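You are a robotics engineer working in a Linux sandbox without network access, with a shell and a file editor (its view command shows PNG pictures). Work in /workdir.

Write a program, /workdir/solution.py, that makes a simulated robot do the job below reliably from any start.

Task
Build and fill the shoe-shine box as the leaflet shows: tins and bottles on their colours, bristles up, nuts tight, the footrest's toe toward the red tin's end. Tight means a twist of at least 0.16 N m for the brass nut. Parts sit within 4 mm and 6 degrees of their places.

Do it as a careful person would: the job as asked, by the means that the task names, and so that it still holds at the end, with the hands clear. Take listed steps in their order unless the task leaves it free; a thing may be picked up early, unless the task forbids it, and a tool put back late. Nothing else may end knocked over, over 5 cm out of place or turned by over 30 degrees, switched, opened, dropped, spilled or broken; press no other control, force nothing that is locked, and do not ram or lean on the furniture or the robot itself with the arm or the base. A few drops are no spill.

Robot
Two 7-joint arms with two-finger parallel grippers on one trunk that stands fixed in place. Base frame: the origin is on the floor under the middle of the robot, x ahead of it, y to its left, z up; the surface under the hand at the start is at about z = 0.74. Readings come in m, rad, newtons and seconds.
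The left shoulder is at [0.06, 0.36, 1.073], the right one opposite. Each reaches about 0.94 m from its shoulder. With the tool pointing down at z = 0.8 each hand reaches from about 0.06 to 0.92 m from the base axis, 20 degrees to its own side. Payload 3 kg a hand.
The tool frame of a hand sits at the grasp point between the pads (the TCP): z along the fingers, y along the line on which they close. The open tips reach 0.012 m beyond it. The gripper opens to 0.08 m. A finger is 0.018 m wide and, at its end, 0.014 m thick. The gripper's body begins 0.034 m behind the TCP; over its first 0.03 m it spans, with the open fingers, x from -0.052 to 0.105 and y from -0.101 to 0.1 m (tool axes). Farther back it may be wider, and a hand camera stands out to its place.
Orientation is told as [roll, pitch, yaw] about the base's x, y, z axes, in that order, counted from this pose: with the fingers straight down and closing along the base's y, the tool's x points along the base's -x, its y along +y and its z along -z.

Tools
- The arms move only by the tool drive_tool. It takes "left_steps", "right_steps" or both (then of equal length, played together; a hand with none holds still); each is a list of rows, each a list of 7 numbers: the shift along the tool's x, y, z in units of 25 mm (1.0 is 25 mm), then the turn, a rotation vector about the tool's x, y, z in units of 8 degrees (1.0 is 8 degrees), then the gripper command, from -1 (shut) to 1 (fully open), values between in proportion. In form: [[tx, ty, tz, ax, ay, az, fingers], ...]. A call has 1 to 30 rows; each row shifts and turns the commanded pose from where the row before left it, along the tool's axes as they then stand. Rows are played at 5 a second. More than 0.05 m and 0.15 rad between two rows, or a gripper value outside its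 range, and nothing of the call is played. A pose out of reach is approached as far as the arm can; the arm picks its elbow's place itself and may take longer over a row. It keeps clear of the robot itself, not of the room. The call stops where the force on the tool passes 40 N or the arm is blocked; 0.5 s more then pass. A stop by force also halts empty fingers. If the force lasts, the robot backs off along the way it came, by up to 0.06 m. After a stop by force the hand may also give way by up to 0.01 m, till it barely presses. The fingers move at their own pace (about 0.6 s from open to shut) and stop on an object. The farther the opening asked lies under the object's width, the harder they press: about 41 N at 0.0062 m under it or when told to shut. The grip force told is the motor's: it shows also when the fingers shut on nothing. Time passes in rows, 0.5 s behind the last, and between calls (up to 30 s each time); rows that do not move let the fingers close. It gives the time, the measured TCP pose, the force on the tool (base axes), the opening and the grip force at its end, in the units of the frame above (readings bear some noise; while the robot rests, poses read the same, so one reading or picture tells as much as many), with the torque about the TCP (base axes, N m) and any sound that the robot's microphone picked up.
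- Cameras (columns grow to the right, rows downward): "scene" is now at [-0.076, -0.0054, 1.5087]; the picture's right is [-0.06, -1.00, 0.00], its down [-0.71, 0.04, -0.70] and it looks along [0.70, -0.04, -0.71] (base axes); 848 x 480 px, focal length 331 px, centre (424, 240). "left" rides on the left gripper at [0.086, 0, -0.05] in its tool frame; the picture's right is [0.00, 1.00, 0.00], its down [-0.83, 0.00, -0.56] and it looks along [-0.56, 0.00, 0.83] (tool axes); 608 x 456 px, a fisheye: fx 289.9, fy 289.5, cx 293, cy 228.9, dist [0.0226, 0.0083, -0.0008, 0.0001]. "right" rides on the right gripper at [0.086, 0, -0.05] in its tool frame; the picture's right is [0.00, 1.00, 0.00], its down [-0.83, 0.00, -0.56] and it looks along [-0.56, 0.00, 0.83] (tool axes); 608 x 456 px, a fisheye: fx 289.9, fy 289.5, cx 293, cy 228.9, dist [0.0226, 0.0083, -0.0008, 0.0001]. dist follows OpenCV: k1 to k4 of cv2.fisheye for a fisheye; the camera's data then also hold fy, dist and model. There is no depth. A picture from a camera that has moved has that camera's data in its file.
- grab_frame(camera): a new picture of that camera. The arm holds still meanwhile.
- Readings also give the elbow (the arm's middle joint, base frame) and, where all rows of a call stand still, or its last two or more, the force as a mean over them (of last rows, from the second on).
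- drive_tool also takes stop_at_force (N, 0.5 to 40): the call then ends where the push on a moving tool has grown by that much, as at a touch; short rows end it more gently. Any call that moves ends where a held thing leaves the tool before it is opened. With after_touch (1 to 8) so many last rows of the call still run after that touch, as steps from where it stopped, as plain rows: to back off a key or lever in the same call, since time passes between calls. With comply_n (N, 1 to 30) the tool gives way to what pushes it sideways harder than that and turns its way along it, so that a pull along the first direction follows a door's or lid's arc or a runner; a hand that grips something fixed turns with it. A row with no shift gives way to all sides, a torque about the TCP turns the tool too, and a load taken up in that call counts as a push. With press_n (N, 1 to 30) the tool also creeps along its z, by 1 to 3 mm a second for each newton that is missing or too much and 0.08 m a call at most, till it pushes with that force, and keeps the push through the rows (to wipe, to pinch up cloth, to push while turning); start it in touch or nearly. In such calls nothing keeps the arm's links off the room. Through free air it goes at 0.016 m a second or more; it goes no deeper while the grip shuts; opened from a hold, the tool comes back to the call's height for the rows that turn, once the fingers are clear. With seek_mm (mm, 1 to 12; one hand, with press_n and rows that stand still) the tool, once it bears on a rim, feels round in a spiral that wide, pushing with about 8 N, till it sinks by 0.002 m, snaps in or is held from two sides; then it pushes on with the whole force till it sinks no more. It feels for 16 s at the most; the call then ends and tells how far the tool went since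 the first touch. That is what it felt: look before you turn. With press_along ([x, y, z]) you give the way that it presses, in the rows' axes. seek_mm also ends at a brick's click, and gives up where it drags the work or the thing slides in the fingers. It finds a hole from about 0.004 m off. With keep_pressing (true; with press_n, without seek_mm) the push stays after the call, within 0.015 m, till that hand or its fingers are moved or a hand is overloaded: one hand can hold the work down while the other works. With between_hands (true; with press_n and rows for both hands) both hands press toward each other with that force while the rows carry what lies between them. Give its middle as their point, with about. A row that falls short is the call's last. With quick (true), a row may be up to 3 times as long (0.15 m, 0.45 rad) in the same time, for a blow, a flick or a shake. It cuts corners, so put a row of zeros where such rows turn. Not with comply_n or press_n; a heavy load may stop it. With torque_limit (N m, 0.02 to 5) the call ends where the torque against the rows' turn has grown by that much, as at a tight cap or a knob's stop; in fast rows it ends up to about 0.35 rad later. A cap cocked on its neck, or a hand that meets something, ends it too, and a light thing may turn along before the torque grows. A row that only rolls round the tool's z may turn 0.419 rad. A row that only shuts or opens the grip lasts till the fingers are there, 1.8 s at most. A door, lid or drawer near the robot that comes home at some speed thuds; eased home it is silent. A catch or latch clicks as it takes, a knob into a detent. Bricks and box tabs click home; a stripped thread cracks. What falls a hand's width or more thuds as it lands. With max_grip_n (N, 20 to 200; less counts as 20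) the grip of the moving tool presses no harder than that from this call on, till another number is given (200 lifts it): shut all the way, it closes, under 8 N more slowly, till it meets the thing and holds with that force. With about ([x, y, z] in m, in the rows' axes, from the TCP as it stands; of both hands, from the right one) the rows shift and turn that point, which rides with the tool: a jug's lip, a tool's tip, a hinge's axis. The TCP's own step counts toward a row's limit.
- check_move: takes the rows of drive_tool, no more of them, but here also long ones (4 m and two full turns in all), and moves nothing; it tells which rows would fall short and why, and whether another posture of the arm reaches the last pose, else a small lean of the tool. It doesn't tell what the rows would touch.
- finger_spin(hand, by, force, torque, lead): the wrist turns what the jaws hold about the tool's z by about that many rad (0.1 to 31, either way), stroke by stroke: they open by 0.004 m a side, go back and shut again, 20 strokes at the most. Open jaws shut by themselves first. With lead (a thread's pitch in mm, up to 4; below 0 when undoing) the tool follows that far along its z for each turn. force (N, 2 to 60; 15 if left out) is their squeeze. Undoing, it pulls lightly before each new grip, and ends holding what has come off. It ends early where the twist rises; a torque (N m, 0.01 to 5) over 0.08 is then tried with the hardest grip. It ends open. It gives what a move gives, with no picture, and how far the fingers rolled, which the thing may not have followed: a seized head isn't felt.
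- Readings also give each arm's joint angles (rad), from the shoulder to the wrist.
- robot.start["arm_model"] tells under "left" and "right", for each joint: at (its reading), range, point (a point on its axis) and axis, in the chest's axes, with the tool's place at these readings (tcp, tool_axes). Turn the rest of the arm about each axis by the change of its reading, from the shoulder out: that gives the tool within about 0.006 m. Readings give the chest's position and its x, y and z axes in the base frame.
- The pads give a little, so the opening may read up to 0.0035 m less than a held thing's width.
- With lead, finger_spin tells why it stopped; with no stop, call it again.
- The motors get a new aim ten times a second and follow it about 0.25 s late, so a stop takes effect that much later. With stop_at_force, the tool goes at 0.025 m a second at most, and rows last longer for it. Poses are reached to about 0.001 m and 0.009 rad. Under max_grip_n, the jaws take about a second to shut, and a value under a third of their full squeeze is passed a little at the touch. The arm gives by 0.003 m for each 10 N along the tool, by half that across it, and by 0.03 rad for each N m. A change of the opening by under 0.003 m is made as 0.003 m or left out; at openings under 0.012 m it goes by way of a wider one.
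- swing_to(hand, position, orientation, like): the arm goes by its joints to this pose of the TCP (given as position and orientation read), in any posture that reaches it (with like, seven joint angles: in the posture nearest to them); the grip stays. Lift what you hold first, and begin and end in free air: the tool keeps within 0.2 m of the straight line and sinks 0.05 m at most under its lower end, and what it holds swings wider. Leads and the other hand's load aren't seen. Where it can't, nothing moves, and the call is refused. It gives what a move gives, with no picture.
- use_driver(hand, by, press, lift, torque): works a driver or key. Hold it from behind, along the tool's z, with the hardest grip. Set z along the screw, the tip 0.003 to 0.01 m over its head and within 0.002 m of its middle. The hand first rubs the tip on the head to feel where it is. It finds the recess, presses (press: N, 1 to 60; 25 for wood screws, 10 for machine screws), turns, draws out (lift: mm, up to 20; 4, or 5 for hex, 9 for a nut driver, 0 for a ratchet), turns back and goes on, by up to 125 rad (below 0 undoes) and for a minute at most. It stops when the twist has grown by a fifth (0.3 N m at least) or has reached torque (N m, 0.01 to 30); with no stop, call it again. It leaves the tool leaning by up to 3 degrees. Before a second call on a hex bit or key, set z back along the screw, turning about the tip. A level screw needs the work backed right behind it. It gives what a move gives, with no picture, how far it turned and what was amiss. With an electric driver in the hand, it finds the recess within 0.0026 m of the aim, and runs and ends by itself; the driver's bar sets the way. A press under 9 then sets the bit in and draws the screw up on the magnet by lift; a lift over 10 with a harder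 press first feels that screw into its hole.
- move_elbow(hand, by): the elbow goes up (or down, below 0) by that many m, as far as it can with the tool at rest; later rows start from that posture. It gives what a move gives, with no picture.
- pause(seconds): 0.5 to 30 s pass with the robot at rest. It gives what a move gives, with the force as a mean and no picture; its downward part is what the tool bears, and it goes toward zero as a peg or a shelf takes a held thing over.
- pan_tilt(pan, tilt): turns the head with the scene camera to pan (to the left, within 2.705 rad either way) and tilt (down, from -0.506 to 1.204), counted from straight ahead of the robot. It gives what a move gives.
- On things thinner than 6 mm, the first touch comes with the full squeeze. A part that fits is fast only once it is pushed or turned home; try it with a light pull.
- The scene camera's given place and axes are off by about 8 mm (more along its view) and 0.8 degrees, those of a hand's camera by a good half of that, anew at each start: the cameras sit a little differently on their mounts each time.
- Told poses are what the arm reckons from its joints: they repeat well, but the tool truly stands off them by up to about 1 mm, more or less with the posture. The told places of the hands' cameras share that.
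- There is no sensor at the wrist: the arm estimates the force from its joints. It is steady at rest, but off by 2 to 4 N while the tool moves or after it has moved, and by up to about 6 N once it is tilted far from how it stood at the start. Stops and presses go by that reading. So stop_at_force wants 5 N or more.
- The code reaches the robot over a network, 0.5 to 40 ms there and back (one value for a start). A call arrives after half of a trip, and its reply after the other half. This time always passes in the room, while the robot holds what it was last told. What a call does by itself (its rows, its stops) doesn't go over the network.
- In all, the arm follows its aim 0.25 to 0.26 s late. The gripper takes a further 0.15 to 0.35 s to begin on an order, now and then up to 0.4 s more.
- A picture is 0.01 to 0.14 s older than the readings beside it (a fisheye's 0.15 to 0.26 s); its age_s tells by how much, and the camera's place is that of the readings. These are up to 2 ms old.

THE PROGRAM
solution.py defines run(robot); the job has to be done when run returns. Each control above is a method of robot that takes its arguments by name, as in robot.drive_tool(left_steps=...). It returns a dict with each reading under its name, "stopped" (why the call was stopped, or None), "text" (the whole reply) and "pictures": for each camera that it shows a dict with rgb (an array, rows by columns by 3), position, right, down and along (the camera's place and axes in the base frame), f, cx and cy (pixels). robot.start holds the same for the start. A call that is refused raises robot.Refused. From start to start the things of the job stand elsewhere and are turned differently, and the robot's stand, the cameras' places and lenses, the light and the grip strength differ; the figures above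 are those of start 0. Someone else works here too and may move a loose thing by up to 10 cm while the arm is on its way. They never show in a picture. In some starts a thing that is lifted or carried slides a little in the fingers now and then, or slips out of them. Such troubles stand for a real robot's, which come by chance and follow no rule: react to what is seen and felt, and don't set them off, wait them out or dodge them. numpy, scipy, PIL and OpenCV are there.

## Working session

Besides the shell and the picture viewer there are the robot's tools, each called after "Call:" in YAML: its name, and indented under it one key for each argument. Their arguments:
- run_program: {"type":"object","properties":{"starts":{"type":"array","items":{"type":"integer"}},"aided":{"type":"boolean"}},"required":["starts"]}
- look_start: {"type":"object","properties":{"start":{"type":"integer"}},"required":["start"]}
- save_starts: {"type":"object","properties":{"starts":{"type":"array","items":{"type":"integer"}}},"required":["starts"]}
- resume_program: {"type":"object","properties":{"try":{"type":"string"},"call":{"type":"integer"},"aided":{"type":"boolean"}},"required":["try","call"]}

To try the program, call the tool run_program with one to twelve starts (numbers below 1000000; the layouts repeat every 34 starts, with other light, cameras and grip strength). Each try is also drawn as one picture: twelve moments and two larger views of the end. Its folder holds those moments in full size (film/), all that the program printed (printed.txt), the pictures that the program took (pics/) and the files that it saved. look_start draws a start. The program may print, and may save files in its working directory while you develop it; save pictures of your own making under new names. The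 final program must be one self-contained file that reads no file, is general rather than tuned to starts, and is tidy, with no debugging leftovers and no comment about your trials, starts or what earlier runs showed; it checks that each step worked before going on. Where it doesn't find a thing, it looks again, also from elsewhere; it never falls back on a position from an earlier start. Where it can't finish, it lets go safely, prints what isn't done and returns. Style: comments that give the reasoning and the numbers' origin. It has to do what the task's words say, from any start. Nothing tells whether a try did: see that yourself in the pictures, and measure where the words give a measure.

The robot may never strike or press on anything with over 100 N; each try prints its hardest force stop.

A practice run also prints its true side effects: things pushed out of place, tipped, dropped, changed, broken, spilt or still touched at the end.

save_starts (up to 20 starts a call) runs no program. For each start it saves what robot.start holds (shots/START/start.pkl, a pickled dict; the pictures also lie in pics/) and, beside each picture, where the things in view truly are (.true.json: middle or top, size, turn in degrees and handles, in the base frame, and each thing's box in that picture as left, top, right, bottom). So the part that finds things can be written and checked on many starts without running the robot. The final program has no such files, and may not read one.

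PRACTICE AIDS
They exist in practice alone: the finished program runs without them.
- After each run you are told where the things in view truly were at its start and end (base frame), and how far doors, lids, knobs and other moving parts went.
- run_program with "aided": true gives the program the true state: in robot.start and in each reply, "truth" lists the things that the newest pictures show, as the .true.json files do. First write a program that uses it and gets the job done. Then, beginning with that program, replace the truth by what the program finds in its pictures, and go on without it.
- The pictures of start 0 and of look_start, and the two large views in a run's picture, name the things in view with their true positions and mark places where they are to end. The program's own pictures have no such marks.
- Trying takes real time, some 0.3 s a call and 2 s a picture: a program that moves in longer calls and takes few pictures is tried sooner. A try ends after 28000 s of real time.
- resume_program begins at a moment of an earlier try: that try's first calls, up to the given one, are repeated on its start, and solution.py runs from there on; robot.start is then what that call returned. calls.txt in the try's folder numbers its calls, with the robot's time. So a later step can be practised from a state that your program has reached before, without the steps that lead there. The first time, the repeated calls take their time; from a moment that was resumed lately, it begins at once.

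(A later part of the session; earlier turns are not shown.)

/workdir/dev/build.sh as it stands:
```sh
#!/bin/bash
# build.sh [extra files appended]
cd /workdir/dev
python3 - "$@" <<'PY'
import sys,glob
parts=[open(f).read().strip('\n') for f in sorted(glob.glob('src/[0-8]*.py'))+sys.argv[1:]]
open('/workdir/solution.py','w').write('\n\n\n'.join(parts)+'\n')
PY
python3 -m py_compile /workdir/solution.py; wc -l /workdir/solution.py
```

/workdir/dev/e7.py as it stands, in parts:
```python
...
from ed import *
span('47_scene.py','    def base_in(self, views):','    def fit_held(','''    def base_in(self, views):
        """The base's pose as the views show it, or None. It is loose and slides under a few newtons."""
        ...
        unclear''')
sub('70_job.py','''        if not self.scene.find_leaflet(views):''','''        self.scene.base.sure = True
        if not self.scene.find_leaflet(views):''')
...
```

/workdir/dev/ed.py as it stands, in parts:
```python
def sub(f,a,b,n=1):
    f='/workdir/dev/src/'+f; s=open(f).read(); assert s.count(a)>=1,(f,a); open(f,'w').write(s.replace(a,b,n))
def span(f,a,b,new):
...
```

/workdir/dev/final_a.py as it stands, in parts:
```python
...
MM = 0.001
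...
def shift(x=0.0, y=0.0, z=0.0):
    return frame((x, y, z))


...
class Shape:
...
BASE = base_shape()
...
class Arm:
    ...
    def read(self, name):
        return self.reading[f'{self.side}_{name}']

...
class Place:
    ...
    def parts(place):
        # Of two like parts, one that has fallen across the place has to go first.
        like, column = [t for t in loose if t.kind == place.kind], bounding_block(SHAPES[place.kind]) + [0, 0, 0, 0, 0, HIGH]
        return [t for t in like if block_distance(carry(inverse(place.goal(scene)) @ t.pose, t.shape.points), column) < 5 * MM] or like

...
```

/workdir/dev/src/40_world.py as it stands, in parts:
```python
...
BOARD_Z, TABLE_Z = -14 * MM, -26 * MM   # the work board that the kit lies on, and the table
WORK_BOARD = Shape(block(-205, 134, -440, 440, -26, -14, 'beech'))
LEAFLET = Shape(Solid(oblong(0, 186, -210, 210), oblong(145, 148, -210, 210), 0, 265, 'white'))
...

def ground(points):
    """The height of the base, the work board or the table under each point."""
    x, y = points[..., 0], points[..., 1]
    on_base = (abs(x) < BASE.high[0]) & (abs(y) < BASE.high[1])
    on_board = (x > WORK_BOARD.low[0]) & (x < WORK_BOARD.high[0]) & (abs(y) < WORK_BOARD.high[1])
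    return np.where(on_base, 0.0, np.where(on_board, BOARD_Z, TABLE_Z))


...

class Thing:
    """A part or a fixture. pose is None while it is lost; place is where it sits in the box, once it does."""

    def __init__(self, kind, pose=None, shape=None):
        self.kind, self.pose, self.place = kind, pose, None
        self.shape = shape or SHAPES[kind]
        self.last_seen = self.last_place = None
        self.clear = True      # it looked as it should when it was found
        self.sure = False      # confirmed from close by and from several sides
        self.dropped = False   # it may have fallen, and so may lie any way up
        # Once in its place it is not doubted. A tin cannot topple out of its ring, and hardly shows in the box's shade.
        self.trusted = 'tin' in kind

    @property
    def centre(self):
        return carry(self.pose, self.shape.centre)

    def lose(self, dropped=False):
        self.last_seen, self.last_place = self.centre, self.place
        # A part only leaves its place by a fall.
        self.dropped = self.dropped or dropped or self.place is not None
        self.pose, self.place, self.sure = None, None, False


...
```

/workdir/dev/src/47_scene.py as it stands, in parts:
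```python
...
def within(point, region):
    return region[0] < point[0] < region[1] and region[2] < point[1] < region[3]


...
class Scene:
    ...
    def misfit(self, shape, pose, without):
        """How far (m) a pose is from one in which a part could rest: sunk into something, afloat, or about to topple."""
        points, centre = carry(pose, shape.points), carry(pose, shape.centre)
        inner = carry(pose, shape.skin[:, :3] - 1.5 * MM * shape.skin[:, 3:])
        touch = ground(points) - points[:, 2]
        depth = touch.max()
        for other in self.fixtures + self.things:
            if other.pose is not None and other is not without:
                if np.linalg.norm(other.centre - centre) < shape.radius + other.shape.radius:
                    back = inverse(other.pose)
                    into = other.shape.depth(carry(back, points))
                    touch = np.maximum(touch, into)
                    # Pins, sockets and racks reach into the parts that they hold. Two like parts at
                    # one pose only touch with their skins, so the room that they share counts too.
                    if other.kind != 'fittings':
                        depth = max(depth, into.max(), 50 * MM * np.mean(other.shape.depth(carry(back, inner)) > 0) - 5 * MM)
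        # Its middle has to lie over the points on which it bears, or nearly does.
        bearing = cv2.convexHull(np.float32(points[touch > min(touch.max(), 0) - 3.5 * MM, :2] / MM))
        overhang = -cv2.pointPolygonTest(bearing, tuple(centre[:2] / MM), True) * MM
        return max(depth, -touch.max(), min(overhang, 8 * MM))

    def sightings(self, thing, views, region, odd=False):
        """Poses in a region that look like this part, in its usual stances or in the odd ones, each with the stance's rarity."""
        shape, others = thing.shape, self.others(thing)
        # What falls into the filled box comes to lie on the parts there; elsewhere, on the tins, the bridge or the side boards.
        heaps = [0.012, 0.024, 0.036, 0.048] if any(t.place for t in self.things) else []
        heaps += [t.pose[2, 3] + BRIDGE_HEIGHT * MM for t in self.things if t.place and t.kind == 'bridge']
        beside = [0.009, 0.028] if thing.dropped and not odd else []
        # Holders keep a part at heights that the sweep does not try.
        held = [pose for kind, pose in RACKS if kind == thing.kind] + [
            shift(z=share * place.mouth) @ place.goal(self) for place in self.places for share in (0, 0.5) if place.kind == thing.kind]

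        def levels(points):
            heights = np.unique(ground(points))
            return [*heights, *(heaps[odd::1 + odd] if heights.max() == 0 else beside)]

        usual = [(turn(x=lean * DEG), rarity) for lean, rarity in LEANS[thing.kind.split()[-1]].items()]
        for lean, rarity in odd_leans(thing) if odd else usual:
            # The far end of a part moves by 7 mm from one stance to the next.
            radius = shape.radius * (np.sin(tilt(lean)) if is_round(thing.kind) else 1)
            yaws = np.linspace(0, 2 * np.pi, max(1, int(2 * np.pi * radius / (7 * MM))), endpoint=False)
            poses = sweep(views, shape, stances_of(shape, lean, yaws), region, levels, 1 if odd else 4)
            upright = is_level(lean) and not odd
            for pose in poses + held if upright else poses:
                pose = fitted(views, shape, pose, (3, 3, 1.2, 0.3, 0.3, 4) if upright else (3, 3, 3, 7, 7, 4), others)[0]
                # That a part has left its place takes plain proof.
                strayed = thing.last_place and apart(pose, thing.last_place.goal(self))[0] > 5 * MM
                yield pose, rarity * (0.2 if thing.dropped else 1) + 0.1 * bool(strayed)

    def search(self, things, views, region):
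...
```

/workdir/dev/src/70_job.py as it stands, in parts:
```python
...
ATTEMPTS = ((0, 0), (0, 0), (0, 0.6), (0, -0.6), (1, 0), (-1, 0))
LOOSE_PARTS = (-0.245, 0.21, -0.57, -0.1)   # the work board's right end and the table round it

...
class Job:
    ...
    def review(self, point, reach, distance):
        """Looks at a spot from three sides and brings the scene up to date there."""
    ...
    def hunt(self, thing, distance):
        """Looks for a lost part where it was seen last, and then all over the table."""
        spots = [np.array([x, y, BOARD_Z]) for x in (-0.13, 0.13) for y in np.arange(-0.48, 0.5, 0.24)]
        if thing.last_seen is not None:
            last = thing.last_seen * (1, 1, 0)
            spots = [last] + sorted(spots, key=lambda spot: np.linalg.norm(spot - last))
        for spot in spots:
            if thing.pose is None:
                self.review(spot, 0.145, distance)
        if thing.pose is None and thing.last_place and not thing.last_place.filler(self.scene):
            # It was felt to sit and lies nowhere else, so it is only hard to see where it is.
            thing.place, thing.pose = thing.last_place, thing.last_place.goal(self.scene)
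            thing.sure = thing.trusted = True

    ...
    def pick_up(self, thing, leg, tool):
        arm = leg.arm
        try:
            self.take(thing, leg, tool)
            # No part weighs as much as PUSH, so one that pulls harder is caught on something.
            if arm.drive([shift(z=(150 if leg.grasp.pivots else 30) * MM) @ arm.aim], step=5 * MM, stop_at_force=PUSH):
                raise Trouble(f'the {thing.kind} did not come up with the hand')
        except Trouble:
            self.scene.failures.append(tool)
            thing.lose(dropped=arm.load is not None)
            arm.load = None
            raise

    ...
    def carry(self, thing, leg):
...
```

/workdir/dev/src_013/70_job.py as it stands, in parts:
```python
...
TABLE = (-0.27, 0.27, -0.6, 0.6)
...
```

View /tmp/o.png

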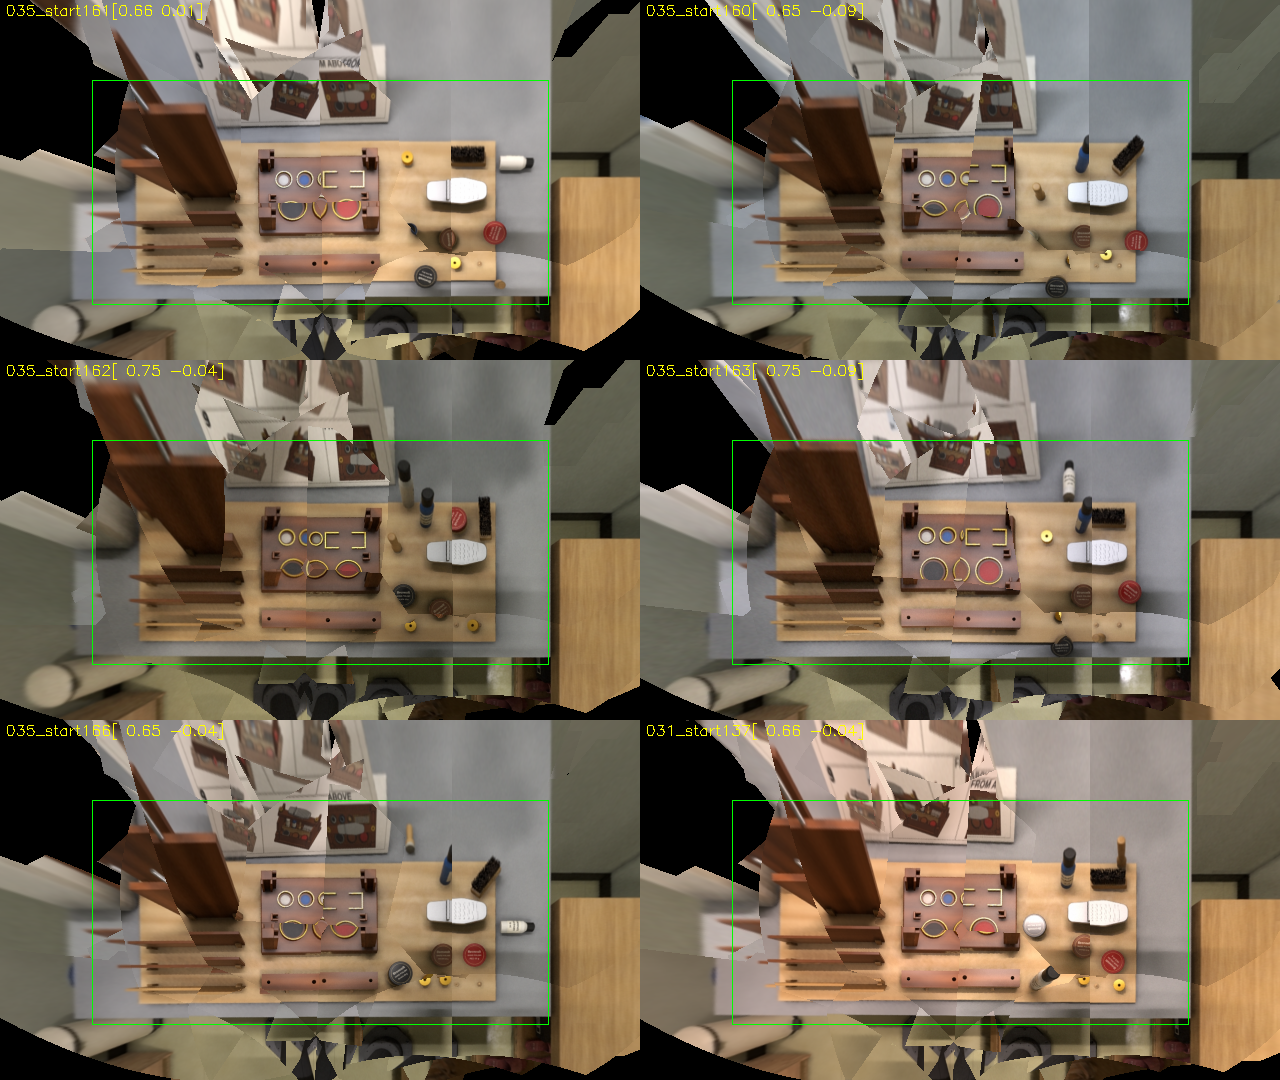

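```bash
cd /workdir/dev; export OMP_NUM_THREADS=1 OPENBLAS_NUM_THREADS=1; cat > /tmp/e.py <<'E'
import sys; sys.path.insert(0,'/workdir/dev')
from ed import *
sub('40_world.py',"""WORK_BOARD = Shape(""","""TABLE = (-0.245, 0.5, -0.57, 0.6)       # the table's top (x0, x1, y0, y1), as pictures of it measure
WORK_BOARD = Shape(""")
span_old=open('/workdir/dev/src/40_world.py').read()
a=span_old.index('def ground(points):'); b=span_old.index('class Thing:')
new='''def ground(points, inset=0.0):
    """The height of the base, the work board or the table under each point. inset moves their edges inward."""
    x, y = points[..., 0], abs(points[..., 1]) + inset
    on_base = (abs(x) + inset < BASE.high[0]) & (y < BASE.high[1])
    on_board = (x - inset > WORK_BOARD.low[0]) & (x + inset < WORK_BOARD.high[0]) & (y < WORK_BOARD.high[1])
    return np.where(on_base, 0.0, np.where(on_board, BOARD_Z, TABLE_Z))


def sunk(points):
    """How deep the deepest point lies in the ground. A part that stands against a step may be seen up to 4 mm inside it."""
    return (ground(points, 4 * MM) - points[:, 2]).max()


def rested(shape, pose):
    """The pose, raised if it sinks into the ground."""
    return shift(z=max(0.0, sunk(carry(pose, shape.corners)))) @ pose


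'''
open('/workdir/dev/src/40_world.py','w').write(span_old[:a]+new+span_old[b:])
sub('47_scene.py',"""        touch = ground(points) - points[:, 2]
        depth = touch.max()
""","""        touch, depth = ground(points) - points[:, 2], sunk(points)
""")
sub('47_scene.py',"""                yield pose, rarity * (0.2 if thing.dropped else 1) + 0.1 * bool(strayed)
""","""                # The furniture beside the table has the colour of some parts.
                if within(carry(pose, shape.centre), TABLE):
                    yield pose, rarity * (0.2 if thing.dropped else 1) + 0.1 * bool(strayed)
""")
sub('40_world.py',"""        self.dropped = False   # it may have fallen, and so may lie any way up
""","""        self.dropped = False   # it may have fallen, and so may lie any way up
        self.misses = 0        # grasps that failed while it did not look clear
""")
sub('70_job.py',"""            thing.lose(dropped=arm.load is not None)
""","""            thing.misses += not thing.clear
            thing.lose(dropped=arm.load is not None)
""")
sub('70_job.py',"""        for spot in spots:
            if thing.pose is None:
                self.review(spot, 0.145, distance)
        if thing.pose is None and thing.last_place""","""        dim = []
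        for spot in spots:
            if thing.pose is None:
                self.review(spot, 0.145, distance)
            # What looks only dimly like the part, and has been missed twice, may be something else.
            if thing.misses == 2 and thing.pose is not None and not (thing.clear or thing.place):
                dim.append(thing.pose)
                thing.pose = None
        if thing.pose is None and dim:
            thing.pose = dim[0]
        if thing.pose is None and thing.last_place""")
sub('70_job.py',"LOOSE_PARTS = (-0.245, 0.21, -0.57, -0.1)   #","LOOSE_PARTS = (TABLE[0], 0.21, TABLE[2], -0.1)   #")
E
python3 /tmp/e.py; sed -i '/ims=\[overlay/,$d' t71.py; python3 t71.py; W=170 ./lg.sh 035_start162 0 9999 | grep -A32 "RIM" | grep -v "look\|base" | head -30;  W=170 ./lg.sh 035_start164 0 9999 | grep -A32 "RIM" | grep -v "look\|base" | head -16; grep -h "RIM" -A12 ../runs/035_start{34027,160,163,165,166}/log.txt | grep "RIM\|refit\|found\|review" | cut -c1-120
```

```text
[-211.744 -447.164  -26.465] 0.3460208862026697 (np.float64(0.579342317797695), np.float64(2.0)) 0.47422214212441277 [array([0.54, 1.  ]), array([0.57, 1.  ]), array([0., 0.]), array([0., 0.])]
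   [-212. -448.  -27.] 0.0 [0.59 2.  ] 0.4
   [  80. -405.  -26.] 0.0 [0.12 2.57] 12.8
   [-213. -439.  -15.] 0.0 [0.22 2.  ] 8.0
   [  80. -349.  -27.] 0.0 [0.11 3.34] 16.2
   [39. -4. -1.] 0.0 [0.12 3.39] 0.6
   [38. -7.  1.] 0.0 [0.1  3.36] 1.7
   [ 176. -134.   -9.] 38.0 [0.27 2.93] 4.5
   [  82. -339.  -17.] 72.0 [0.35 2.94] 13.3
[-211.148 -447.376  -26.204] 0.40313110654976364 (np.float64(0.6685772288953463), np.float64(3.0)) 0.21902250691362493 [array([0.63, 1.  ]), array([0.58, 1.  ]), array([0.67, 1.  ])]
   [-212. -448.  -27.] 0.0 [0.67 3.  ] 0.2
   [ 191. -129.  -14.] 0.0 [0.26 0.4 ] 9.8
   [-209. -450.  -15.] 0.0 [0.39 3.  ] 8.0
   [   2. -113.    0.] 0.0 [-0.07  0.47] 2.8
   [41. -1.  0.] 0.0 [0. 0.] 0.0
   [41. -1.  3.] 0.0 [0. 0.] 3.5
   [  32. -101.    7.] 40.0 [0.39 0.32] 2.9
   [-212. -263.   -7.] 38.0 [0.05 0.98] 15.0
 228 464.6 RIM white bottle 143 6.5
 231 468.7 confirm right white bottle
 235 471.1 refit white bottle P 0.08 d[0. 0. 0.] a0.0 
 235 471.1 review [41.5 88.1 38.3] 0.1000 0.2100
 246 500.2 refit white bottle P 0.04 d[0. 0. 0.] a0.0 
 246 500.2 found white bottle [37.1 76.1 22.3] t98.3 y63.0 0.78 
 246 500.2 search took 5 leaflet [179.3 19.8 -21.4] t0.2 y1.1
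 246 500.2 review [71. 59.1 16.8] 0.1250 0.2100
 255 547.1 refit white bottle 0.84 d[-0.2 0. 0.2] a0.8 
 255 547.1 review [70.9 59.1 17. ] 0.1250 0.2100
 264 594.8 refit white bottle 0.86 d[0.1 0. 0. ] a0.1 
 264 594.8 review [70.9 59.1 17. ] 0.1250 0.2100
 268 631.8 elbow right
 248 508.3 RIM white bottle 166 6.7
 251 511.7 confirm right white bottle
 255 514.1 refit white bottle P -0.02 d[0. 0. 0.] a0.0 
 255 514.1 review [40.9 88.4 38.3] 0.1000 0.2100
 268 552.5 refit white bottle P 0.16 d[0. 0. 0.] a0.0 
 268 552.5 found white bottle - 
 268 552.5 search took 11 leaflet [182.5 -64.7 -21.8] t0.2 y1.3
 268 552.5 hunt white bottle 0.2700
 268 552.5 review [41.1 87.8 0. ] 0.1450 0.2700
 277 582.8 found white bottle [159.6 185.4 -11.5] t90.7 y-5.2 0.71 
 277 582.8 search took 41 leaflet [182.5 -64.7 -21.8] t0.2 y1.3
 277 582.8 review [156.1 147.2 -12. ] 0.1250 0.2100
 289 643.0 refit white bottle 0.74 d[-0.1 -0.4 -0.1] a0.7 
 289 643.0 review [156. 146.8 -12.1] 0.1250 0.2100
 339  710.4    RIM white bottle 359 6.5
 346  716.2    refit white bottle P 0.65 d[0.  0.8 0. ] a0.3 
 351  732.7   refit divider  0.82 d[-0.3  0.2  0. ] a0.1 
 351  732.7   refit side board  0.80 d[-0.2 -0.3  0.4] a0.3 
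 351  732.7   refit side board  0.77 d[-1.1 -0.3  0.2] a0.2 
 239  503.5    RIM white bottle 265 6.9
 246  509.2    refit white bottle P 0.13 d[0. 0. 0.] a0.0 
 246  509.2    review [41.6 87.5 38.5] 0.1000 0.2100
 256  534.4     refit white bottle P 0.18 d[0. 0. 0.] a0.0 
 197  410.1    RIM dauber 152 6.9
 204  415.8    refit dauber P -0.10 d[0. 0. 0.] a0.0 
 204  415.8    review [41.3 -0.9 28.2] 0.1000 0.2100
 215  444.8     refit dauber P -0.05 d[0. 0. 0.] a0.0 
 384  861.7    RIM white bottle 11 6.3
 391  867.8    refit white bottle P 0.17 d[0. 0. 0.] a0.0 
 391  867.8    review [40.2 87.4 38.3] 0.1000 0.2100
 237  516.2    RIM dauber 262 7.2
 244  522.1    refit dauber P 0.02 d[0. 0. 0.] a0.0 
 244  522.1    review [41.6 -1.  28.4] 0.1000 0.2100
```

```bash
cd /workdir/dev; cp -r src src_036; ./build.sh x3.py
```

```text
2728 /workdir/solution.py
```

Call:
run_program:
  starts: [161,167,168,169,170,171,172,173,174,175,176,177]

```text
start 161: the program ran to its end; ended at 1628 s after 649 calls; force stops 0; side effects: none; picture: runs/036_start161/film.png
truly, at the start (base frame, m): side board middle [0.54, 0.31, 0.773], turned -90.0 degrees; end board middle [0.66, 0.265, 0.821], turned -90.0 degrees; side board middle [0.59, 0.31, 0.773], turned -90.0 degrees; end board middle [0.745, 0.365, 0.821], turned -90.0 degrees; pale divider middle [0.49, 0.31, 0.768], turned -90.0 degrees; small black polish tin middle [0.46, -0.253, 0.763], turned 70.0 degrees; small brown polish tin middle [0.556, -0.312, 0.763], turned 7.0 degrees; small red polish tin middle [0.569, -0.426, 0.763], turned 162.0 degrees; white lotion bottle middle [0.735, -0.478, 0.754], turned -1.0 degrees; blue lotion bottle middle [0.575, -0.222, 0.791], turned 38.0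 degrees; round dauber middle [0.441, -0.437, 0.769], turned 166.0 degrees; buffing brush middle [0.74, -0.365, 0.768], turned -90.0 degrees; bridge board middle [0.495, 0.01, 0.769], turned -90.0 degrees; cast footrest middle [0.655, -0.332, 0.778], turned -90.0 degrees; brass nut middle [0.49, -0.335, 0.763], turned -90.0 degrees; brass nut middle [0.741, -0.213, 0.76], turned 83.0 degrees
truly, at the end (base frame, m): side board middle [0.731, 0.011, 0.788], turned -90.0 degrees; end board middle [0.654, -0.118, 0.836], turned 180.0 degrees; side board middle [0.579, 0.01, 0.788], turned -90.0 degrees; end board middle [0.654, 0.138, 0.836], turned 0.0 degrees; pale divider middle [0.655, 0.01, 0.783], turned -90.0 degrees; small black polish tin middle [0.619, 0.083, 0.778], turned 95.0 degrees; small brown polish tin middle [0.618, 0.011, 0.778], turned 34.0 degrees; small red polish tin middle [0.618, -0.064, 0.778], turned -169.0 degrees; white lotion bottle middle [0.695, 0.098, 0.806], turned -77.0 degrees; blue lotion bottle middle [0.696, 0.052, 0.806], turned 61.0 degrees; round dauber middle [0.696, 0.009, 0.796], turned -84.0 degrees; buffing brush middle [0.692, -0.056, 0.783], turned -90.0 degrees; bridge board middle [0.654, 0.01, 0.884], turned -90.0 degrees; cast footrest middle [0.654, 0.008, 0.902], turned -90.0 degrees; brass nut middle [0.654, 0.138, 0.899], turned 34.0 degrees; brass nut middle [0.654, -0.118, 0.899], turned -4.0 degrees
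Trying again: the right arm was stopped: stopped in row 8 (right hand): the held thing left the tool; the commanded pose is now the measured one.
The box is built and filled.

start 167: the program ran to its end; ended at 1715 s after 696 calls; force stops 0; side effects: none; picture: runs/036_start167/film.png
truly, at the start (base frame, m): side board middle [0.64, 0.26, 0.773], turned -90.0 degrees; end board middle [0.76, 0.215, 0.821], turned -90.0 degrees; side board middle [0.69, 0.26, 0.773], turned -90.0 degrees; end board middle [0.845, 0.315, 0.821], turned -90.0 degrees; pale divider middle [0.59, 0.26, 0.768], turned -90.0 degrees; small black polish tin middle [0.705, -0.245, 0.763], turned -91.0 degrees; small brown polish tin middle [0.665, -0.343, 0.763], turned -90.0 degrees; small red polish tin middle [0.652, -0.428, 0.763], turned -144.0 degrees; white lotion bottle middle [0.84, -0.245, 0.791], turned -90.0 degrees; blue lotion bottle middle [0.817, -0.287, 0.791], turned 5.0 degrees; round dauber middle [0.565, -0.244, 0.781], turned 158.0 degrees; buffing brush middle [0.84, -0.415, 0.768], turned -90.0 degrees; bridge board middle [0.595, -0.04, 0.769], turned -90.0 degrees; cast footrest middle [0.755, -0.382, 0.778], turned -90.0 degrees; brass nut middle [0.613, -0.348, 0.76], turned 91.0 degrees; brass nut middle [0.59, -0.44, 0.763], turned -90.0 degrees
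truly, at the end (base frame, m): side board middle [0.832, -0.04, 0.788], turned -90.0 degrees; end board middle [0.755, -0.168, 0.836], turned 180.0 degrees; side board middle [0.679, -0.04, 0.788], turned -90.0 degrees; end board middle [0.755, 0.088, 0.836], turned 0.0 degrees; pale divider middle [0.756, -0.041, 0.783], turned -90.0 degrees; small black polish tin middle [0.719, 0.032, 0.778], turned -112.0 degrees; small brown polish tin middle [0.719, -0.04, 0.778], turned -62.0 degrees; small red polish tin middle [0.719, -0.112, 0.778], turned -114.0 degrees; white lotion bottle middle [0.796, 0.048, 0.806], turned -98.0 degrees; blue lotion bottle middle [0.796, 0.003, 0.806], turned -34.0 degrees; round dauber middle [0.797, -0.04, 0.796], turned 99.0 degrees; buffing brush middle [0.792, -0.107, 0.783], turned -90.0 degrees; bridge board middle [0.755, -0.04, 0.884], turned -90.0 degrees; cast footrest middle [0.756, -0.042, 0.902], turned -90.0 degrees; brass nut middle [0.755, 0.088, 0.899], turned 82.0 degrees; brass nut middle [0.755, -0.168, 0.899], turned -134.0 degrees
Trying again: the right arm was stopped: stopped in row 6 (right hand): the held thing left the tool; the commanded pose is now the measured one.
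Trying again: the right arm was stopped: stopped in row 7 (right hand): the held thing left the tool; the commanded pose is now the measured one.
Trying again: the right arm was stopped: stopped in row 12 (right hand): the held thing left the tool; the commanded pose is now the measured one.
Trying again: the right arm was stopped: stopped in row 7 (right hand): the held thing left the tool; the commanded pose is now the measured one.
The box is built and filled.

start 168: the program ran to its end; ended at 1624 s after 677 calls; force stops 0; side effects: none; picture: runs/036_start168/film.png
truly, at the start (base frame, m): side board middle [0.64, 0.21, 0.773], turned -90.0 degrees; end board middle [0.76, 0.165, 0.821], turned -90.0 degrees; side board middle [0.69, 0.21, 0.773], turned -90.0 degrees; end board middle [0.845, 0.265, 0.821], turned -90.0 degrees; pale divider middle [0.59, 0.21, 0.768], turned -90.0 degrees; small black polish tin middle [0.624, -0.3, 0.763], turned 92.0 degrees; small brown polish tin middle [0.665, -0.393, 0.763], turned -90.0 degrees; small red polish tin middle [0.665, -0.481, 0.763], turned -90.0 degrees; white lotion bottle middle [0.884, -0.287, 0.791], turned 6.0 degrees; blue lotion bottle middle [0.84, -0.355, 0.791], turned -90.0 degrees; round dauber middle [0.727, -0.297, 0.781], turned 41.0 degrees; buffing brush middle [0.846, -0.409, 0.768], turned -7.0 degrees; bridge board middle [0.595, -0.09, 0.769], turned -90.0 degrees; cast footrest middle [0.755, -0.431, 0.778], turned -90.0 degrees; brass nut middle [0.589, -0.381, 0.76], turned -126.0 degrees; brass nut middle [0.601, -0.506, 0.76], turned 139.0 degrees
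truly, at the end (base frame, m): side board middle [0.831, -0.091, 0.788], turned -90.0 degrees; end board middle [0.754, -0.217, 0.836], turned 0.0 degrees; side board middle [0.679, -0.091, 0.788], turned -90.0 degrees; end board middle [0.755, 0.038, 0.836], turned 0.0 degrees; pale divider middle [0.755, -0.091, 0.783], turned -90.0 degrees; small black polish tin middle [0.719, -0.016, 0.778], turned 111.0 degrees; small brown polish tin middle [0.719, -0.09, 0.778], turned -59.0 degrees; small red polish tin middle [0.718, -0.161, 0.778], turned -55.0 degrees; white lotion bottle middle [0.796, -0.001, 0.806], turned 41.0 degrees; blue lotion bottle middle [0.796, -0.048, 0.806], turned -100.0 degrees; round dauber middle [0.796, -0.09, 0.796], turned 49.0 degrees; buffing brush middle [0.792, -0.156, 0.783], turned 91.0 degrees; bridge board middle [0.754, -0.089, 0.884], turned -90.0 degrees; cast footrest middle [0.754, -0.091, 0.902], turned -90.0 degrees; brass nut middle [0.755, 0.038, 0.899], turned -106.0 degrees; brass nut middle [0.754, -0.217, 0.899], turned 165.0 degrees
The box is built and filled.

start 169: the program ran to its end; ended at 2251 s after 934 calls; force stops 0; side effects: none; picture: runs/036_start169/film.png
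truly, at the start (base frame, m): side board middle [0.64, 0.21, 0.773], turned -90.0 degrees; end board middle [0.76, 0.165, 0.821], turned -90.0 degrees; side board middle [0.69, 0.21, 0.773], turned -90.0 degrees; end board middle [0.845, 0.265, 0.821], turned -90.0 degrees; pale divider middle [0.59, 0.21, 0.768], turned -90.0 degrees; small black polish tin middle [0.648, -0.305, 0.763], turned -120.0 degrees; small brown polish tin middle [0.665, -0.393, 0.763], turned -90.0 degrees; small red polish tin middle [0.678, -0.51, 0.763], turned -76.0 degrees; white lotion bottle middle [0.939, -0.4, 0.754], turned 92.0 degrees; blue lotion bottle middle [0.84, -0.355, 0.791], turned -90.0 degrees; round dauber middle [0.883, -0.277, 0.781], turned 56.0 degrees; buffing brush middle [0.846, -0.489, 0.768], turned 84.0 degrees; bridge board middle [0.595, -0.09, 0.769], turned -90.0 degrees; cast footrest middle [0.755, -0.431, 0.778], turned -90.0 degrees; brass nut middle [0.606, -0.368, 0.76], turned -5.0 degrees; brass nut middle [0.59, -0.49, 0.763], turned -90.0 degrees
truly, at the end (base frame, m): side board middle [0.831, -0.088, 0.788], turned -90.0 degrees; end board middle [0.754, -0.216, 0.836], turned 0.0 degrees; side board middle [0.679, -0.09, 0.788], turned -90.0 degrees; end board middle [0.755, 0.039, 0.836], turned 0.0 degrees; pale divider middle [0.755, -0.089, 0.783], turned -90.0 degrees; small black polish tin middle [0.719, -0.015, 0.778], turned -112.0 degrees; small brown polish tin middle [0.72, -0.088, 0.778], turned -62.0 degrees; small red polish tin middle [0.719, -0.16, 0.778], turned -49.0 degrees; white lotion bottle middle [0.797, -0.001, 0.806], turned -20.0 degrees; blue lotion bottle middle [0.796, -0.048, 0.806], turned -101.0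 degrees; round dauber middle [0.796, -0.09, 0.796], turned 125.0 degrees; buffing brush middle [0.792, -0.155, 0.783], turned -90.0 degrees; bridge board middle [0.755, -0.089, 0.884], turned -90.0 degrees; cast footrest middle [0.756, -0.091, 0.902], turned -90.0 degrees; brass nut middle [0.755, 0.039, 0.899], turned 175.0 degrees; brass nut middle [0.754, -0.216, 0.899], turned -169.0 degrees
Trying again: the brown tin did not come up with the hand.
Trying again: the right arm was stopped: stopped in row 9 (right hand): the held thing left the tool; the commanded pose is now the measured one.
Trying again: the side board did not come up with the hand.
Trying again: the right arm was stopped: stopped in row 1 (right hand): the held thing left the tool; the commanded pose is now the measured one.
The box is built and filled.

start 170: the program ran to its end; ended at 1688 s after 688 calls; force stops 0; side effects: none; picture: runs/036_start170/film.png
truly, at the start (base frame, m): side board middle [0.54, 0.26, 0.773], turned -90.0 degrees; end board middle [0.66, 0.215, 0.821], turned -90.0 degrees; side board middle [0.59, 0.26, 0.773], turned -90.0 degrees; end board middle [0.745, 0.315, 0.821], turned -90.0 degrees; pale divider middle [0.49, 0.26, 0.768], turned -90.0 degrees; small black polish tin middle [0.565, -0.255, 0.763], turned -90.0 degrees; small brown polish tin middle [0.509, -0.332, 0.763], turned 162.0 degrees; small red polish tin middle [0.566, -0.46, 0.763], turned 140.0 degrees; white lotion bottle middle [0.633, -0.249, 0.791], turned -88.0 degrees; blue lotion bottle middle [0.722, -0.336, 0.791], turned 123.0 degrees; round dauber middle [0.839, -0.297, 0.75], turned 87.0 degrees; buffing brush middle [0.717, -0.429, 0.768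], turned -88.0 degrees; bridge board middle [0.495, -0.04, 0.769], turned -90.0 degrees; cast footrest middle [0.655, -0.381, 0.778], turned -90.0 degrees; brass nut middle [0.496, -0.458, 0.76], turned -51.0 degrees; brass nut middle [0.486, -0.266, 0.76], turned -47.0 degrees
truly, at the end (base frame, m): side board middle [0.732, -0.041, 0.788], turned -90.0 degrees; end board middle [0.657, -0.168, 0.836], turned -180.0 degrees; side board middle [0.58, -0.039, 0.788], turned -90.0 degrees; end board middle [0.656, 0.087, 0.836], turned 0.0 degrees; pale divider middle [0.656, -0.041, 0.783], turned -90.0 degrees; small black polish tin middle [0.62, 0.032, 0.778], turned -68.0 degrees; small brown polish tin middle [0.62, -0.04, 0.778], turned -169.0 degrees; small red polish tin middle [0.619, -0.114, 0.778], turned 176.0 degrees; white lotion bottle middle [0.697, 0.049, 0.806], turned -62.0 degrees; blue lotion bottle middle [0.697, 0.002, 0.806], turned 152.0 degrees; round dauber middle [0.697, -0.041, 0.796], turned 155.0 degrees; buffing brush middle [0.692, -0.108, 0.783], turned -89.0 degrees; bridge board middle [0.656, -0.04, 0.884], turned -90.0 degrees; cast footrest middle [0.657, -0.042, 0.902], turned -90.0 degrees; brass nut middle [0.657, -0.168, 0.899], turned -31.0 degrees; brass nut middle [0.656, 0.087, 0.899], turned -71.0 degrees
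The box is built and filled.

start 171: the program ran to its end; ended at 1612 s after 668 calls; force stops 0; side effects: none; picture: runs/036_start171/film.png
truly, at the start (base frame, m): side board middle [0.54, 0.26, 0.773], turned -90.0 degrees; end board middle [0.66, 0.215, 0.821], turned -90.0 degrees; side board middle [0.59, 0.26, 0.773], turned -90.0 degrees; end board middle [0.745, 0.315, 0.821], turned -90.0 degrees; pale divider middle [0.49, 0.26, 0.768], turned -90.0 degrees; small black polish tin middle [0.633, -0.233, 0.763], turned 93.0 degrees; small brown polish tin middle [0.587, -0.343, 0.763], turned -94.0 degrees; small red polish tin middle [0.554, -0.425, 0.763], turned 47.0 degrees; white lotion bottle middle [0.489, -0.224, 0.791], turned -162.0 degrees; blue lotion bottle middle [0.74, -0.305, 0.791], turned -90.0 degrees; round dauber middle [0.785, -0.444, 0.781], turned -113.0 degrees; buffing brush middle [0.74, -0.415, 0.768], turned -90.0 degrees; bridge board middle [0.495, -0.04, 0.769], turned -90.0 degrees; cast footrest middle [0.655, -0.381, 0.778], turned -90.0 degrees; brass nut middle [0.503, -0.346, 0.76], turned -131.0 degrees; brass nut middle [0.49, -0.44, 0.763], turned -90.0 degrees
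truly, at the end (base frame, m): side board middle [0.731, -0.039, 0.788], turned -90.0 degrees; end board middle [0.655, 0.088, 0.836], turned 0.0 degrees; side board middle [0.58, -0.038, 0.788], turned -90.0 degrees; end board middle [0.654, -0.167, 0.836], turned 180.0 degrees; pale divider middle [0.655, -0.039, 0.783], turned -90.0 degrees; small black polish tin middle [0.619, 0.034, 0.778], turned 95.0 degrees; small brown polish tin middle [0.619, -0.039, 0.778], turned -39.0 degrees; small red polish tin middle [0.618, -0.111, 0.778], turned 93.0 degrees; white lotion bottle middle [0.697, 0.049, 0.806], turned -164.0 degrees; blue lotion bottle middle [0.697, 0.004, 0.806], turned -54.0 degrees; round dauber middle [0.696, -0.039, 0.796], turned -82.0 degrees; buffing brush middle [0.692, -0.106, 0.783], turned -90.0 degrees; bridge board middle [0.654, -0.04, 0.884], turned -90.0 degrees; cast footrest middle [0.654, -0.041, 0.902], turned -90.0 degrees; brass nut middle [0.655, 0.088, 0.899], turned -55.0 degrees; brass nut middle [0.654, -0.167, 0.899], turned -132.0 degrees
Trying again: the right arm was stopped: stopped in row 5 (right hand): the held thing left the tool; the commanded pose is now the measured one.
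The box is built and filled.

start 172: the program ran to its end; ended at 2286 s after 954 calls; force stops 0; side effects: none; picture: runs/036_start172/film.png
truly, at the start (base frame, m): side board middle [0.64, 0.31, 0.773], turned -90.0 degrees; end board middle [0.76, 0.265, 0.821], turned -90.0 degrees; side board middle [0.69, 0.31, 0.773], turned -90.0 degrees; end board middle [0.845, 0.365, 0.821], turned -90.0 degrees; pale divider middle [0.59, 0.31, 0.768], turned -90.0 degrees; small black polish tin middle [0.623, -0.184, 0.763], turned -19.0 degrees; small brown polish tin middle [0.665, -0.293, 0.763], turned -90.0 degrees; small red polish tin middle [0.698, -0.211, 0.763], turned -179.0 degrees; white lotion bottle middle [0.886, -0.179, 0.791], turned 39.0 degrees; blue lotion bottle middle [0.84, -0.255, 0.791], turned -90.0 degrees; round dauber middle [0.553, -0.477, 0.75], turned 179.0 degrees; buffing brush middle [0.835, -0.41, 0.768], turned 79.0 degrees; bridge board middle [0.595, 0.01, 0.769], turned -90.0 degrees; cast footrest middle [0.755, -0.331, 0.778], turned -90.0 degrees; brass nut middle [0.824, -0.321, 0.76], turned -92.0 degrees; brass nut middle [0.606, -0.42, 0.76], turned -83.0 degrees
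truly, at the end (base frame, m): side board middle [0.831, 0.011, 0.788], turned -90.0 degrees; end board middle [0.756, -0.117, 0.836], turned 180.0 degrees; side board middle [0.679, 0.009, 0.788], turned -90.0 degrees; end board middle [0.755, 0.138, 0.836], turned 0.0 degrees; pale divider middle [0.755, 0.009, 0.783], turned -90.0 degrees; small black polish tin middle [0.718, 0.082, 0.778], turned -6.0 degrees; small brown polish tin middle [0.718, 0.01, 0.778], turned -78.0 degrees; small red polish tin middle [0.719, -0.062, 0.778], turned 153.0 degrees; white lotion bottle middle [0.796, 0.098, 0.806], turned 54.0 degrees; blue lotion bottle middle [0.797, 0.053, 0.806], turned -122.0 degrees; round dauber middle [0.796, 0.009, 0.796], turned -162.0 degrees; buffing brush middle [0.793, -0.057, 0.783], turned 90.0 degrees; bridge board middle [0.754, 0.01, 0.884], turned -90.0 degrees; cast footrest middle [0.755, 0.008, 0.902], turned -90.0 degrees; brass nut middle [0.755, 0.138, 0.899], turned -60.0 degrees; brass nut middle [0.756, -0.117, 0.899], turned -19.0 degrees
Trying again: the right arm was stopped: stopped in row 4 (right hand): the held thing left the tool; the commanded pose is now the measured one.
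Trying again: the fingers met something on their way to the dauber.
Trying again: the fingers met something on their way to the dauber.
Trying again: the fingers met something on their way to the dauber.
Trying again: the fingers met something on their way to the dauber.
Trying again: the fingers met something on their way to the dauber.
Trying again: the fingers met something on their way to the dauber.
The box is built and filled.

start 173: the program ran to its end; ended at 1608 s after 661 calls; force stops 0; side effects: none; picture: runs/036_start173/film.png
truly, at the start (base frame, m): side board middle [0.54, 0.31, 0.773], turned -90.0 degrees; end board middle [0.66, 0.265, 0.821], turned -90.0 degrees; side board middle [0.59, 0.31, 0.773], turned -90.0 degrees; end board middle [0.745, 0.365, 0.821], turned -90.0 degrees; pale divider middle [0.49, 0.31, 0.768], turned -90.0 degrees; small black polish tin middle [0.785, -0.194, 0.763], turned -115.0 degrees; small brown polish tin middle [0.509, -0.261, 0.763], turned -155.0 degrees; small red polish tin middle [0.565, -0.381, 0.763], turned -90.0 degrees; white lotion bottle middle [0.83, -0.436, 0.754], turned 85.0 degrees; blue lotion bottle middle [0.575, -0.251, 0.791], turned -73.0 degrees; round dauber middle [0.635, -0.17, 0.781], turned 145.0 degrees; buffing brush middle [0.74, -0.365, 0.768], turned -90.0 degrees; bridge board middle [0.495, 0.01, 0.769], turned -90.0 degrees; cast footrest middle [0.655, -0.331, 0.778], turned -90.0 degrees; brass nut middle [0.56, -0.325, 0.76], turned 169.0 degrees; brass nut middle [0.49, -0.39, 0.763], turned -90.0 degrees
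truly, at the end (base frame, m): side board middle [0.732, 0.01, 0.788], turned -90.0 degrees; end board middle [0.655, -0.118, 0.836], turned 180.0 degrees; side board middle [0.579, 0.01, 0.788], turned -90.0 degrees; end board middle [0.656, 0.138, 0.836], turned 0.0 degrees; pale divider middle [0.656, 0.01, 0.783], turned -90.0 degrees; small black polish tin middle [0.619, 0.083, 0.778], turned -27.0 degrees; small brown polish tin middle [0.618, 0.01, 0.778], turned -109.0 degrees; small red polish tin middle [0.619, -0.062, 0.778], turned -58.0 degrees; white lotion bottle middle [0.696, 0.098, 0.806], turned 26.0 degrees; blue lotion bottle middle [0.697, 0.053, 0.806], turned -61.0 degrees; round dauber middle [0.696, 0.01, 0.796], turned 138.0 degrees; buffing brush middle [0.692, -0.056, 0.783], turned -90.0 degrees; bridge board middle [0.655, 0.01, 0.884], turned -90.0 degrees; cast footrest middle [0.655, 0.008, 0.902], turned -90.0 degrees; brass nut middle [0.655, -0.118, 0.899], turned 169.0 degrees; brass nut middle [0.656, 0.138, 0.899], turned -85.0 degrees
The box is built and filled.

start 174: the program ran to its end; ended at 1625 s after 692 calls; force stops 0; side effects: none; picture: runs/036_start174/film.png
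truly, at the start (base frame, m): side board middle [0.54, 0.16, 0.773], turned -90.0 degrees; end board middle [0.66, 0.115, 0.821], turned -90.0 degrees; side board middle [0.59, 0.16, 0.773], turned -90.0 degrees; end board middle [0.745, 0.215, 0.821], turned -90.0 degrees; pale divider middle [0.49, 0.16, 0.768], turned -90.0 degrees; small black polish tin middle [0.569, -0.329, 0.763], turned 83.0 degrees; small brown polish tin middle [0.565, -0.443, 0.763], turned -90.0 degrees; small red polish tin middle [0.565, -0.531, 0.763], turned -90.0 degrees; white lotion bottle middle [0.74, -0.345, 0.791], turned -90.0 degrees; blue lotion bottle middle [0.74, -0.405, 0.791], turned -90.0 degrees; round dauber middle [0.463, -0.371, 0.781], turned 118.0 degrees; buffing brush middle [0.754, -0.485, 0.768], turned 93.0 degrees; bridge board middle [0.495, -0.14, 0.769], turned -90.0 degrees; cast footrest middle [0.655, -0.481, 0.778], turned -90.0 degrees; brass nut middle [0.495, -0.418, 0.76], turned 98.0 degrees; brass nut middle [0.498, -0.514, 0.76], turned -134.0 degrees
truly, at the end (base frame, m): side board middle [0.732, -0.14, 0.788], turned -90.0 degrees; end board middle [0.655, -0.267, 0.836], turned 180.0 degrees; side board middle [0.58, -0.141, 0.788], turned -90.0 degrees; end board middle [0.655, -0.012, 0.836], turned 0.0 degrees; pale divider middle [0.656, -0.141, 0.783], turned -90.0 degrees; small black polish tin middle [0.619, -0.067, 0.778], turned 112.0 degrees; small brown polish tin middle [0.618, -0.139, 0.778], turned -47.0 degrees; small red polish tin middle [0.619, -0.212, 0.778], turned -47.0 degrees; white lotion bottle middle [0.697, -0.051, 0.806], turned -56.0 degrees; blue lotion bottle middle [0.697, -0.098, 0.806], turned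 -75.0 degrees; round dauber middle [0.696, -0.141, 0.796], turned 174.0 degrees; buffing brush middle [0.692, -0.206, 0.783], turned 90.0 degrees; bridge board middle [0.654, -0.14, 0.884], turned -90.0 degrees; cast footrest middle [0.655, -0.143, 0.902], turned -90.0 degrees; brass nut middle [0.655, -0.012, 0.899], turned 97.0 degrees; brass nut middle [0.655, -0.267, 0.899], turned 158.0 degrees
The box is built and filled.

start 175: the program ran to its end; ended at 1478 s after 609 calls; force stops 0; side effects: none; picture: runs/036_start175/film.png
truly, at the start (base frame, m): side board middle [0.54, 0.26, 0.773], turned -90.0 degrees; end board middle [0.66, 0.215, 0.821], turned -90.0 degrees; side board middle [0.59, 0.26, 0.773], turned -90.0 degrees; end board middle [0.745, 0.315, 0.821], turned -90.0 degrees; pale divider middle [0.49, 0.26, 0.768], turned -90.0 degrees; small black polish tin middle [0.673, -0.254, 0.763], turned 115.0 degrees; small brown polish tin middle [0.565, -0.343, 0.763], turned -90.0 degrees; small red polish tin middle [0.559, -0.475, 0.763], turned -8.0 degrees; white lotion bottle middle [0.575, -0.253, 0.791], turned 157.0 degrees; blue lotion bottle middle [0.747, -0.322, 0.791], turned -146.0 degrees; round dauber middle [0.782, -0.242, 0.781], turned -20.0 degrees; buffing brush middle [0.755, -0.456, 0.768], turned -155.0 degrees; bridge board middle [0.495, -0.04, 0.769], turned -90.0 degrees; cast footrest middle [0.655, -0.381, 0.778], turned -90.0 degrees; brass nut middle [0.501, -0.318, 0.76], turned -153.0 degrees; brass nut middle [0.492, -0.419, 0.76], turned -93.0 degrees
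truly, at the end (base frame, m): side board middle [0.732, -0.039, 0.788], turned -90.0 degrees; end board middle [0.656, 0.088, 0.836], turned 0.0 degrees; side board middle [0.58, -0.04, 0.788], turned -90.0 degrees; end board middle [0.656, -0.167, 0.836], turned -180.0 degrees; pale divider middle [0.656, -0.04, 0.783], turned -90.0 degrees; small black polish tin middle [0.62, 0.033, 0.778], turned 86.0 degrees; small brown polish tin middle [0.62, -0.039, 0.778], turned -71.0 degrees; small red polish tin middle [0.62, -0.113, 0.778], turned 38.0 degrees; white lotion bottle middle [0.696, 0.048, 0.806], turned 178.0 degrees; blue lotion bottle middle [0.698, 0.002, 0.806], turned -118.0 degrees; round dauber middle [0.697, -0.04, 0.796], turned 28.0 degrees; buffing brush middle [0.694, -0.106, 0.783], turned -90.0 degrees; bridge board middle [0.656, -0.04, 0.884], turned -90.0 degrees; cast footrest middle [0.656, -0.042, 0.902], turned -90.0 degrees; brass nut middle [0.656, -0.167, 0.899], turned -171.0 degrees; brass nut middle [0.656, 0.088, 0.899], turned -42.0 degrees
The box is built and filled.

start 176: the program ran to its end; ended at 1531 s after 609 calls; force stops 0; side effects: none; picture: runs/036_start176/film.png
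truly, at the start (base frame, m): side board middle [0.59, 0.16, 0.773], turned -90.0 degrees; end board middle [0.71, 0.115, 0.821], turned -90.0 degrees; side board middle [0.64, 0.16, 0.773], turned -90.0 degrees; end board middle [0.795, 0.215, 0.821], turned -90.0 degrees; pale divider middle [0.54, 0.16, 0.768], turned -90.0 degrees; small black polish tin middle [0.63, -0.336, 0.763], turned -37.0 degrees; small brown polish tin middle [0.615, -0.443, 0.763], turned -90.0 degrees; small red polish tin middle [0.589, -0.552, 0.763], turned -62.0 degrees; white lotion bottle middle [0.832, -0.311, 0.791], turned 85.0 degrees; blue lotion bottle middle [0.719, -0.563, 0.791], turned 83.0 degrees; round dauber middle [0.836, -0.571, 0.781], turned 12.0 degrees; buffing brush middle [0.8, -0.442, 0.768], turned -111.0 degrees; bridge board middle [0.545, -0.14, 0.769], turned -90.0 degrees; cast footrest middle [0.736, -0.453, 0.769], turned -92.0 degrees; brass nut middle [0.561, -0.366, 0.76], turned 7.0 degrees; brass nut middle [0.547, -0.425, 0.76], turned -3.0 degrees
truly, at the end (base frame, m): side board middle [0.781, -0.139, 0.788], turned -90.0 degrees; end board middle [0.704, -0.268, 0.836], turned -180.0 degrees; side board middle [0.629, -0.141, 0.788], turned -90.0 degrees; end board middle [0.704, -0.012, 0.836], turned 180.0 degrees; pale divider middle [0.705, -0.14, 0.783], turned -90.0 degrees; small black polish tin middle [0.668, -0.066, 0.778], turned -6.0 degrees; small brown polish tin middle [0.667, -0.14, 0.778], turned -68.0 degrees; small red polish tin middle [0.668, -0.212, 0.778], turned -4.0 degrees; white lotion bottle middle [0.746, -0.051, 0.806], turned 168.0 degrees; blue lotion bottle middle [0.746, -0.098, 0.806], turned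 116.0 degrees; round dauber middle [0.746, -0.14, 0.796], turned 126.0 degrees; buffing brush middle [0.742, -0.206, 0.783], turned -90.0 degrees; bridge board middle [0.705, -0.141, 0.884], turned -90.0 degrees; cast footrest middle [0.705, -0.142, 0.902], turned -90.0 degrees; brass nut middle [0.704, -0.268, 0.899], turned -6.0 degrees; brass nut middle [0.704, -0.012, 0.899], turned 20.0 degrees
The box is built and filled.

start 177: the program ran to its end; ended at 1801 s after 727 calls; force stops 0; side effects: none; picture: runs/036_start177/film.png
truly, at the start (base frame, m): side board middle [0.54, 0.21, 0.773], turned -90.0 degrees; end board middle [0.66, 0.165, 0.821], turned -90.0 degrees; side board middle [0.59, 0.21, 0.773], turned -90.0 degrees; end board middle [0.745, 0.265, 0.821], turned -90.0 degrees; pale divider middle [0.49, 0.21, 0.768], turned -90.0 degrees; small black polish tin middle [0.565, -0.305, 0.763], turned -90.0 degrees; small brown polish tin middle [0.565, -0.393, 0.763], turned -90.0 degrees; small red polish tin middle [0.565, -0.481, 0.763], turned -90.0 degrees; white lotion bottle middle [0.638, -0.292, 0.791], turned -138.0 degrees; blue lotion bottle middle [0.732, -0.314, 0.791], turned -4.0 degrees; round dauber middle [0.851, -0.421, 0.75], turned 89.0 degrees; buffing brush middle [0.717, -0.479, 0.768], turned -67.0 degrees; bridge board middle [0.495, -0.09, 0.769], turned -90.0 degrees; cast footrest middle [0.62, -0.401, 0.769], turned -94.0 degrees; brass nut middle [0.51, -0.406, 0.76], turned 92.0 degrees; brass nut middle [0.486, -0.51, 0.76], turned 127.0 degrees
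truly, at the end (base frame, m): side board middle [0.732, -0.089, 0.788], turned -90.0 degrees; end board middle [0.655, -0.217, 0.836], turned 180.0 degrees; side board middle [0.579, -0.089, 0.788], turned -90.0 degrees; end board middle [0.655, 0.038, 0.836], turned 0.0 degrees; pale divider middle [0.655, -0.089, 0.783], turned -90.0 degrees; small black polish tin middle [0.619, -0.017, 0.778], turned -36.0 degrees; small brown polish tin middle [0.619, -0.089, 0.778], turned -39.0 degrees; small red polish tin middle [0.619, -0.162, 0.778], turned -51.0 degrees; white lotion bottle middle [0.697, -0.002, 0.806], turned -115.0 degrees; blue lotion bottle middle [0.697, -0.047, 0.806], turned 10.0 degrees; round dauber middle [0.697, -0.09, 0.796], turned -148.0 degrees; buffing brush middle [0.692, -0.156, 0.783], turned -90.0 degrees; bridge board middle [0.655, -0.09, 0.884], turned -90.0 degrees; cast footrest middle [0.655, -0.092, 0.902], turned -89.0 degrees; brass nut middle [0.655, -0.217, 0.899], turned 107.0 degrees; brass nut middle [0.655, 0.038, 0.899], turned 112.0 degrees
Trying again: the right arm was stopped: stopped in row 1 (right hand): the held thing left the tool; the commanded pose is now the measured one.
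The box is built and filled.
```

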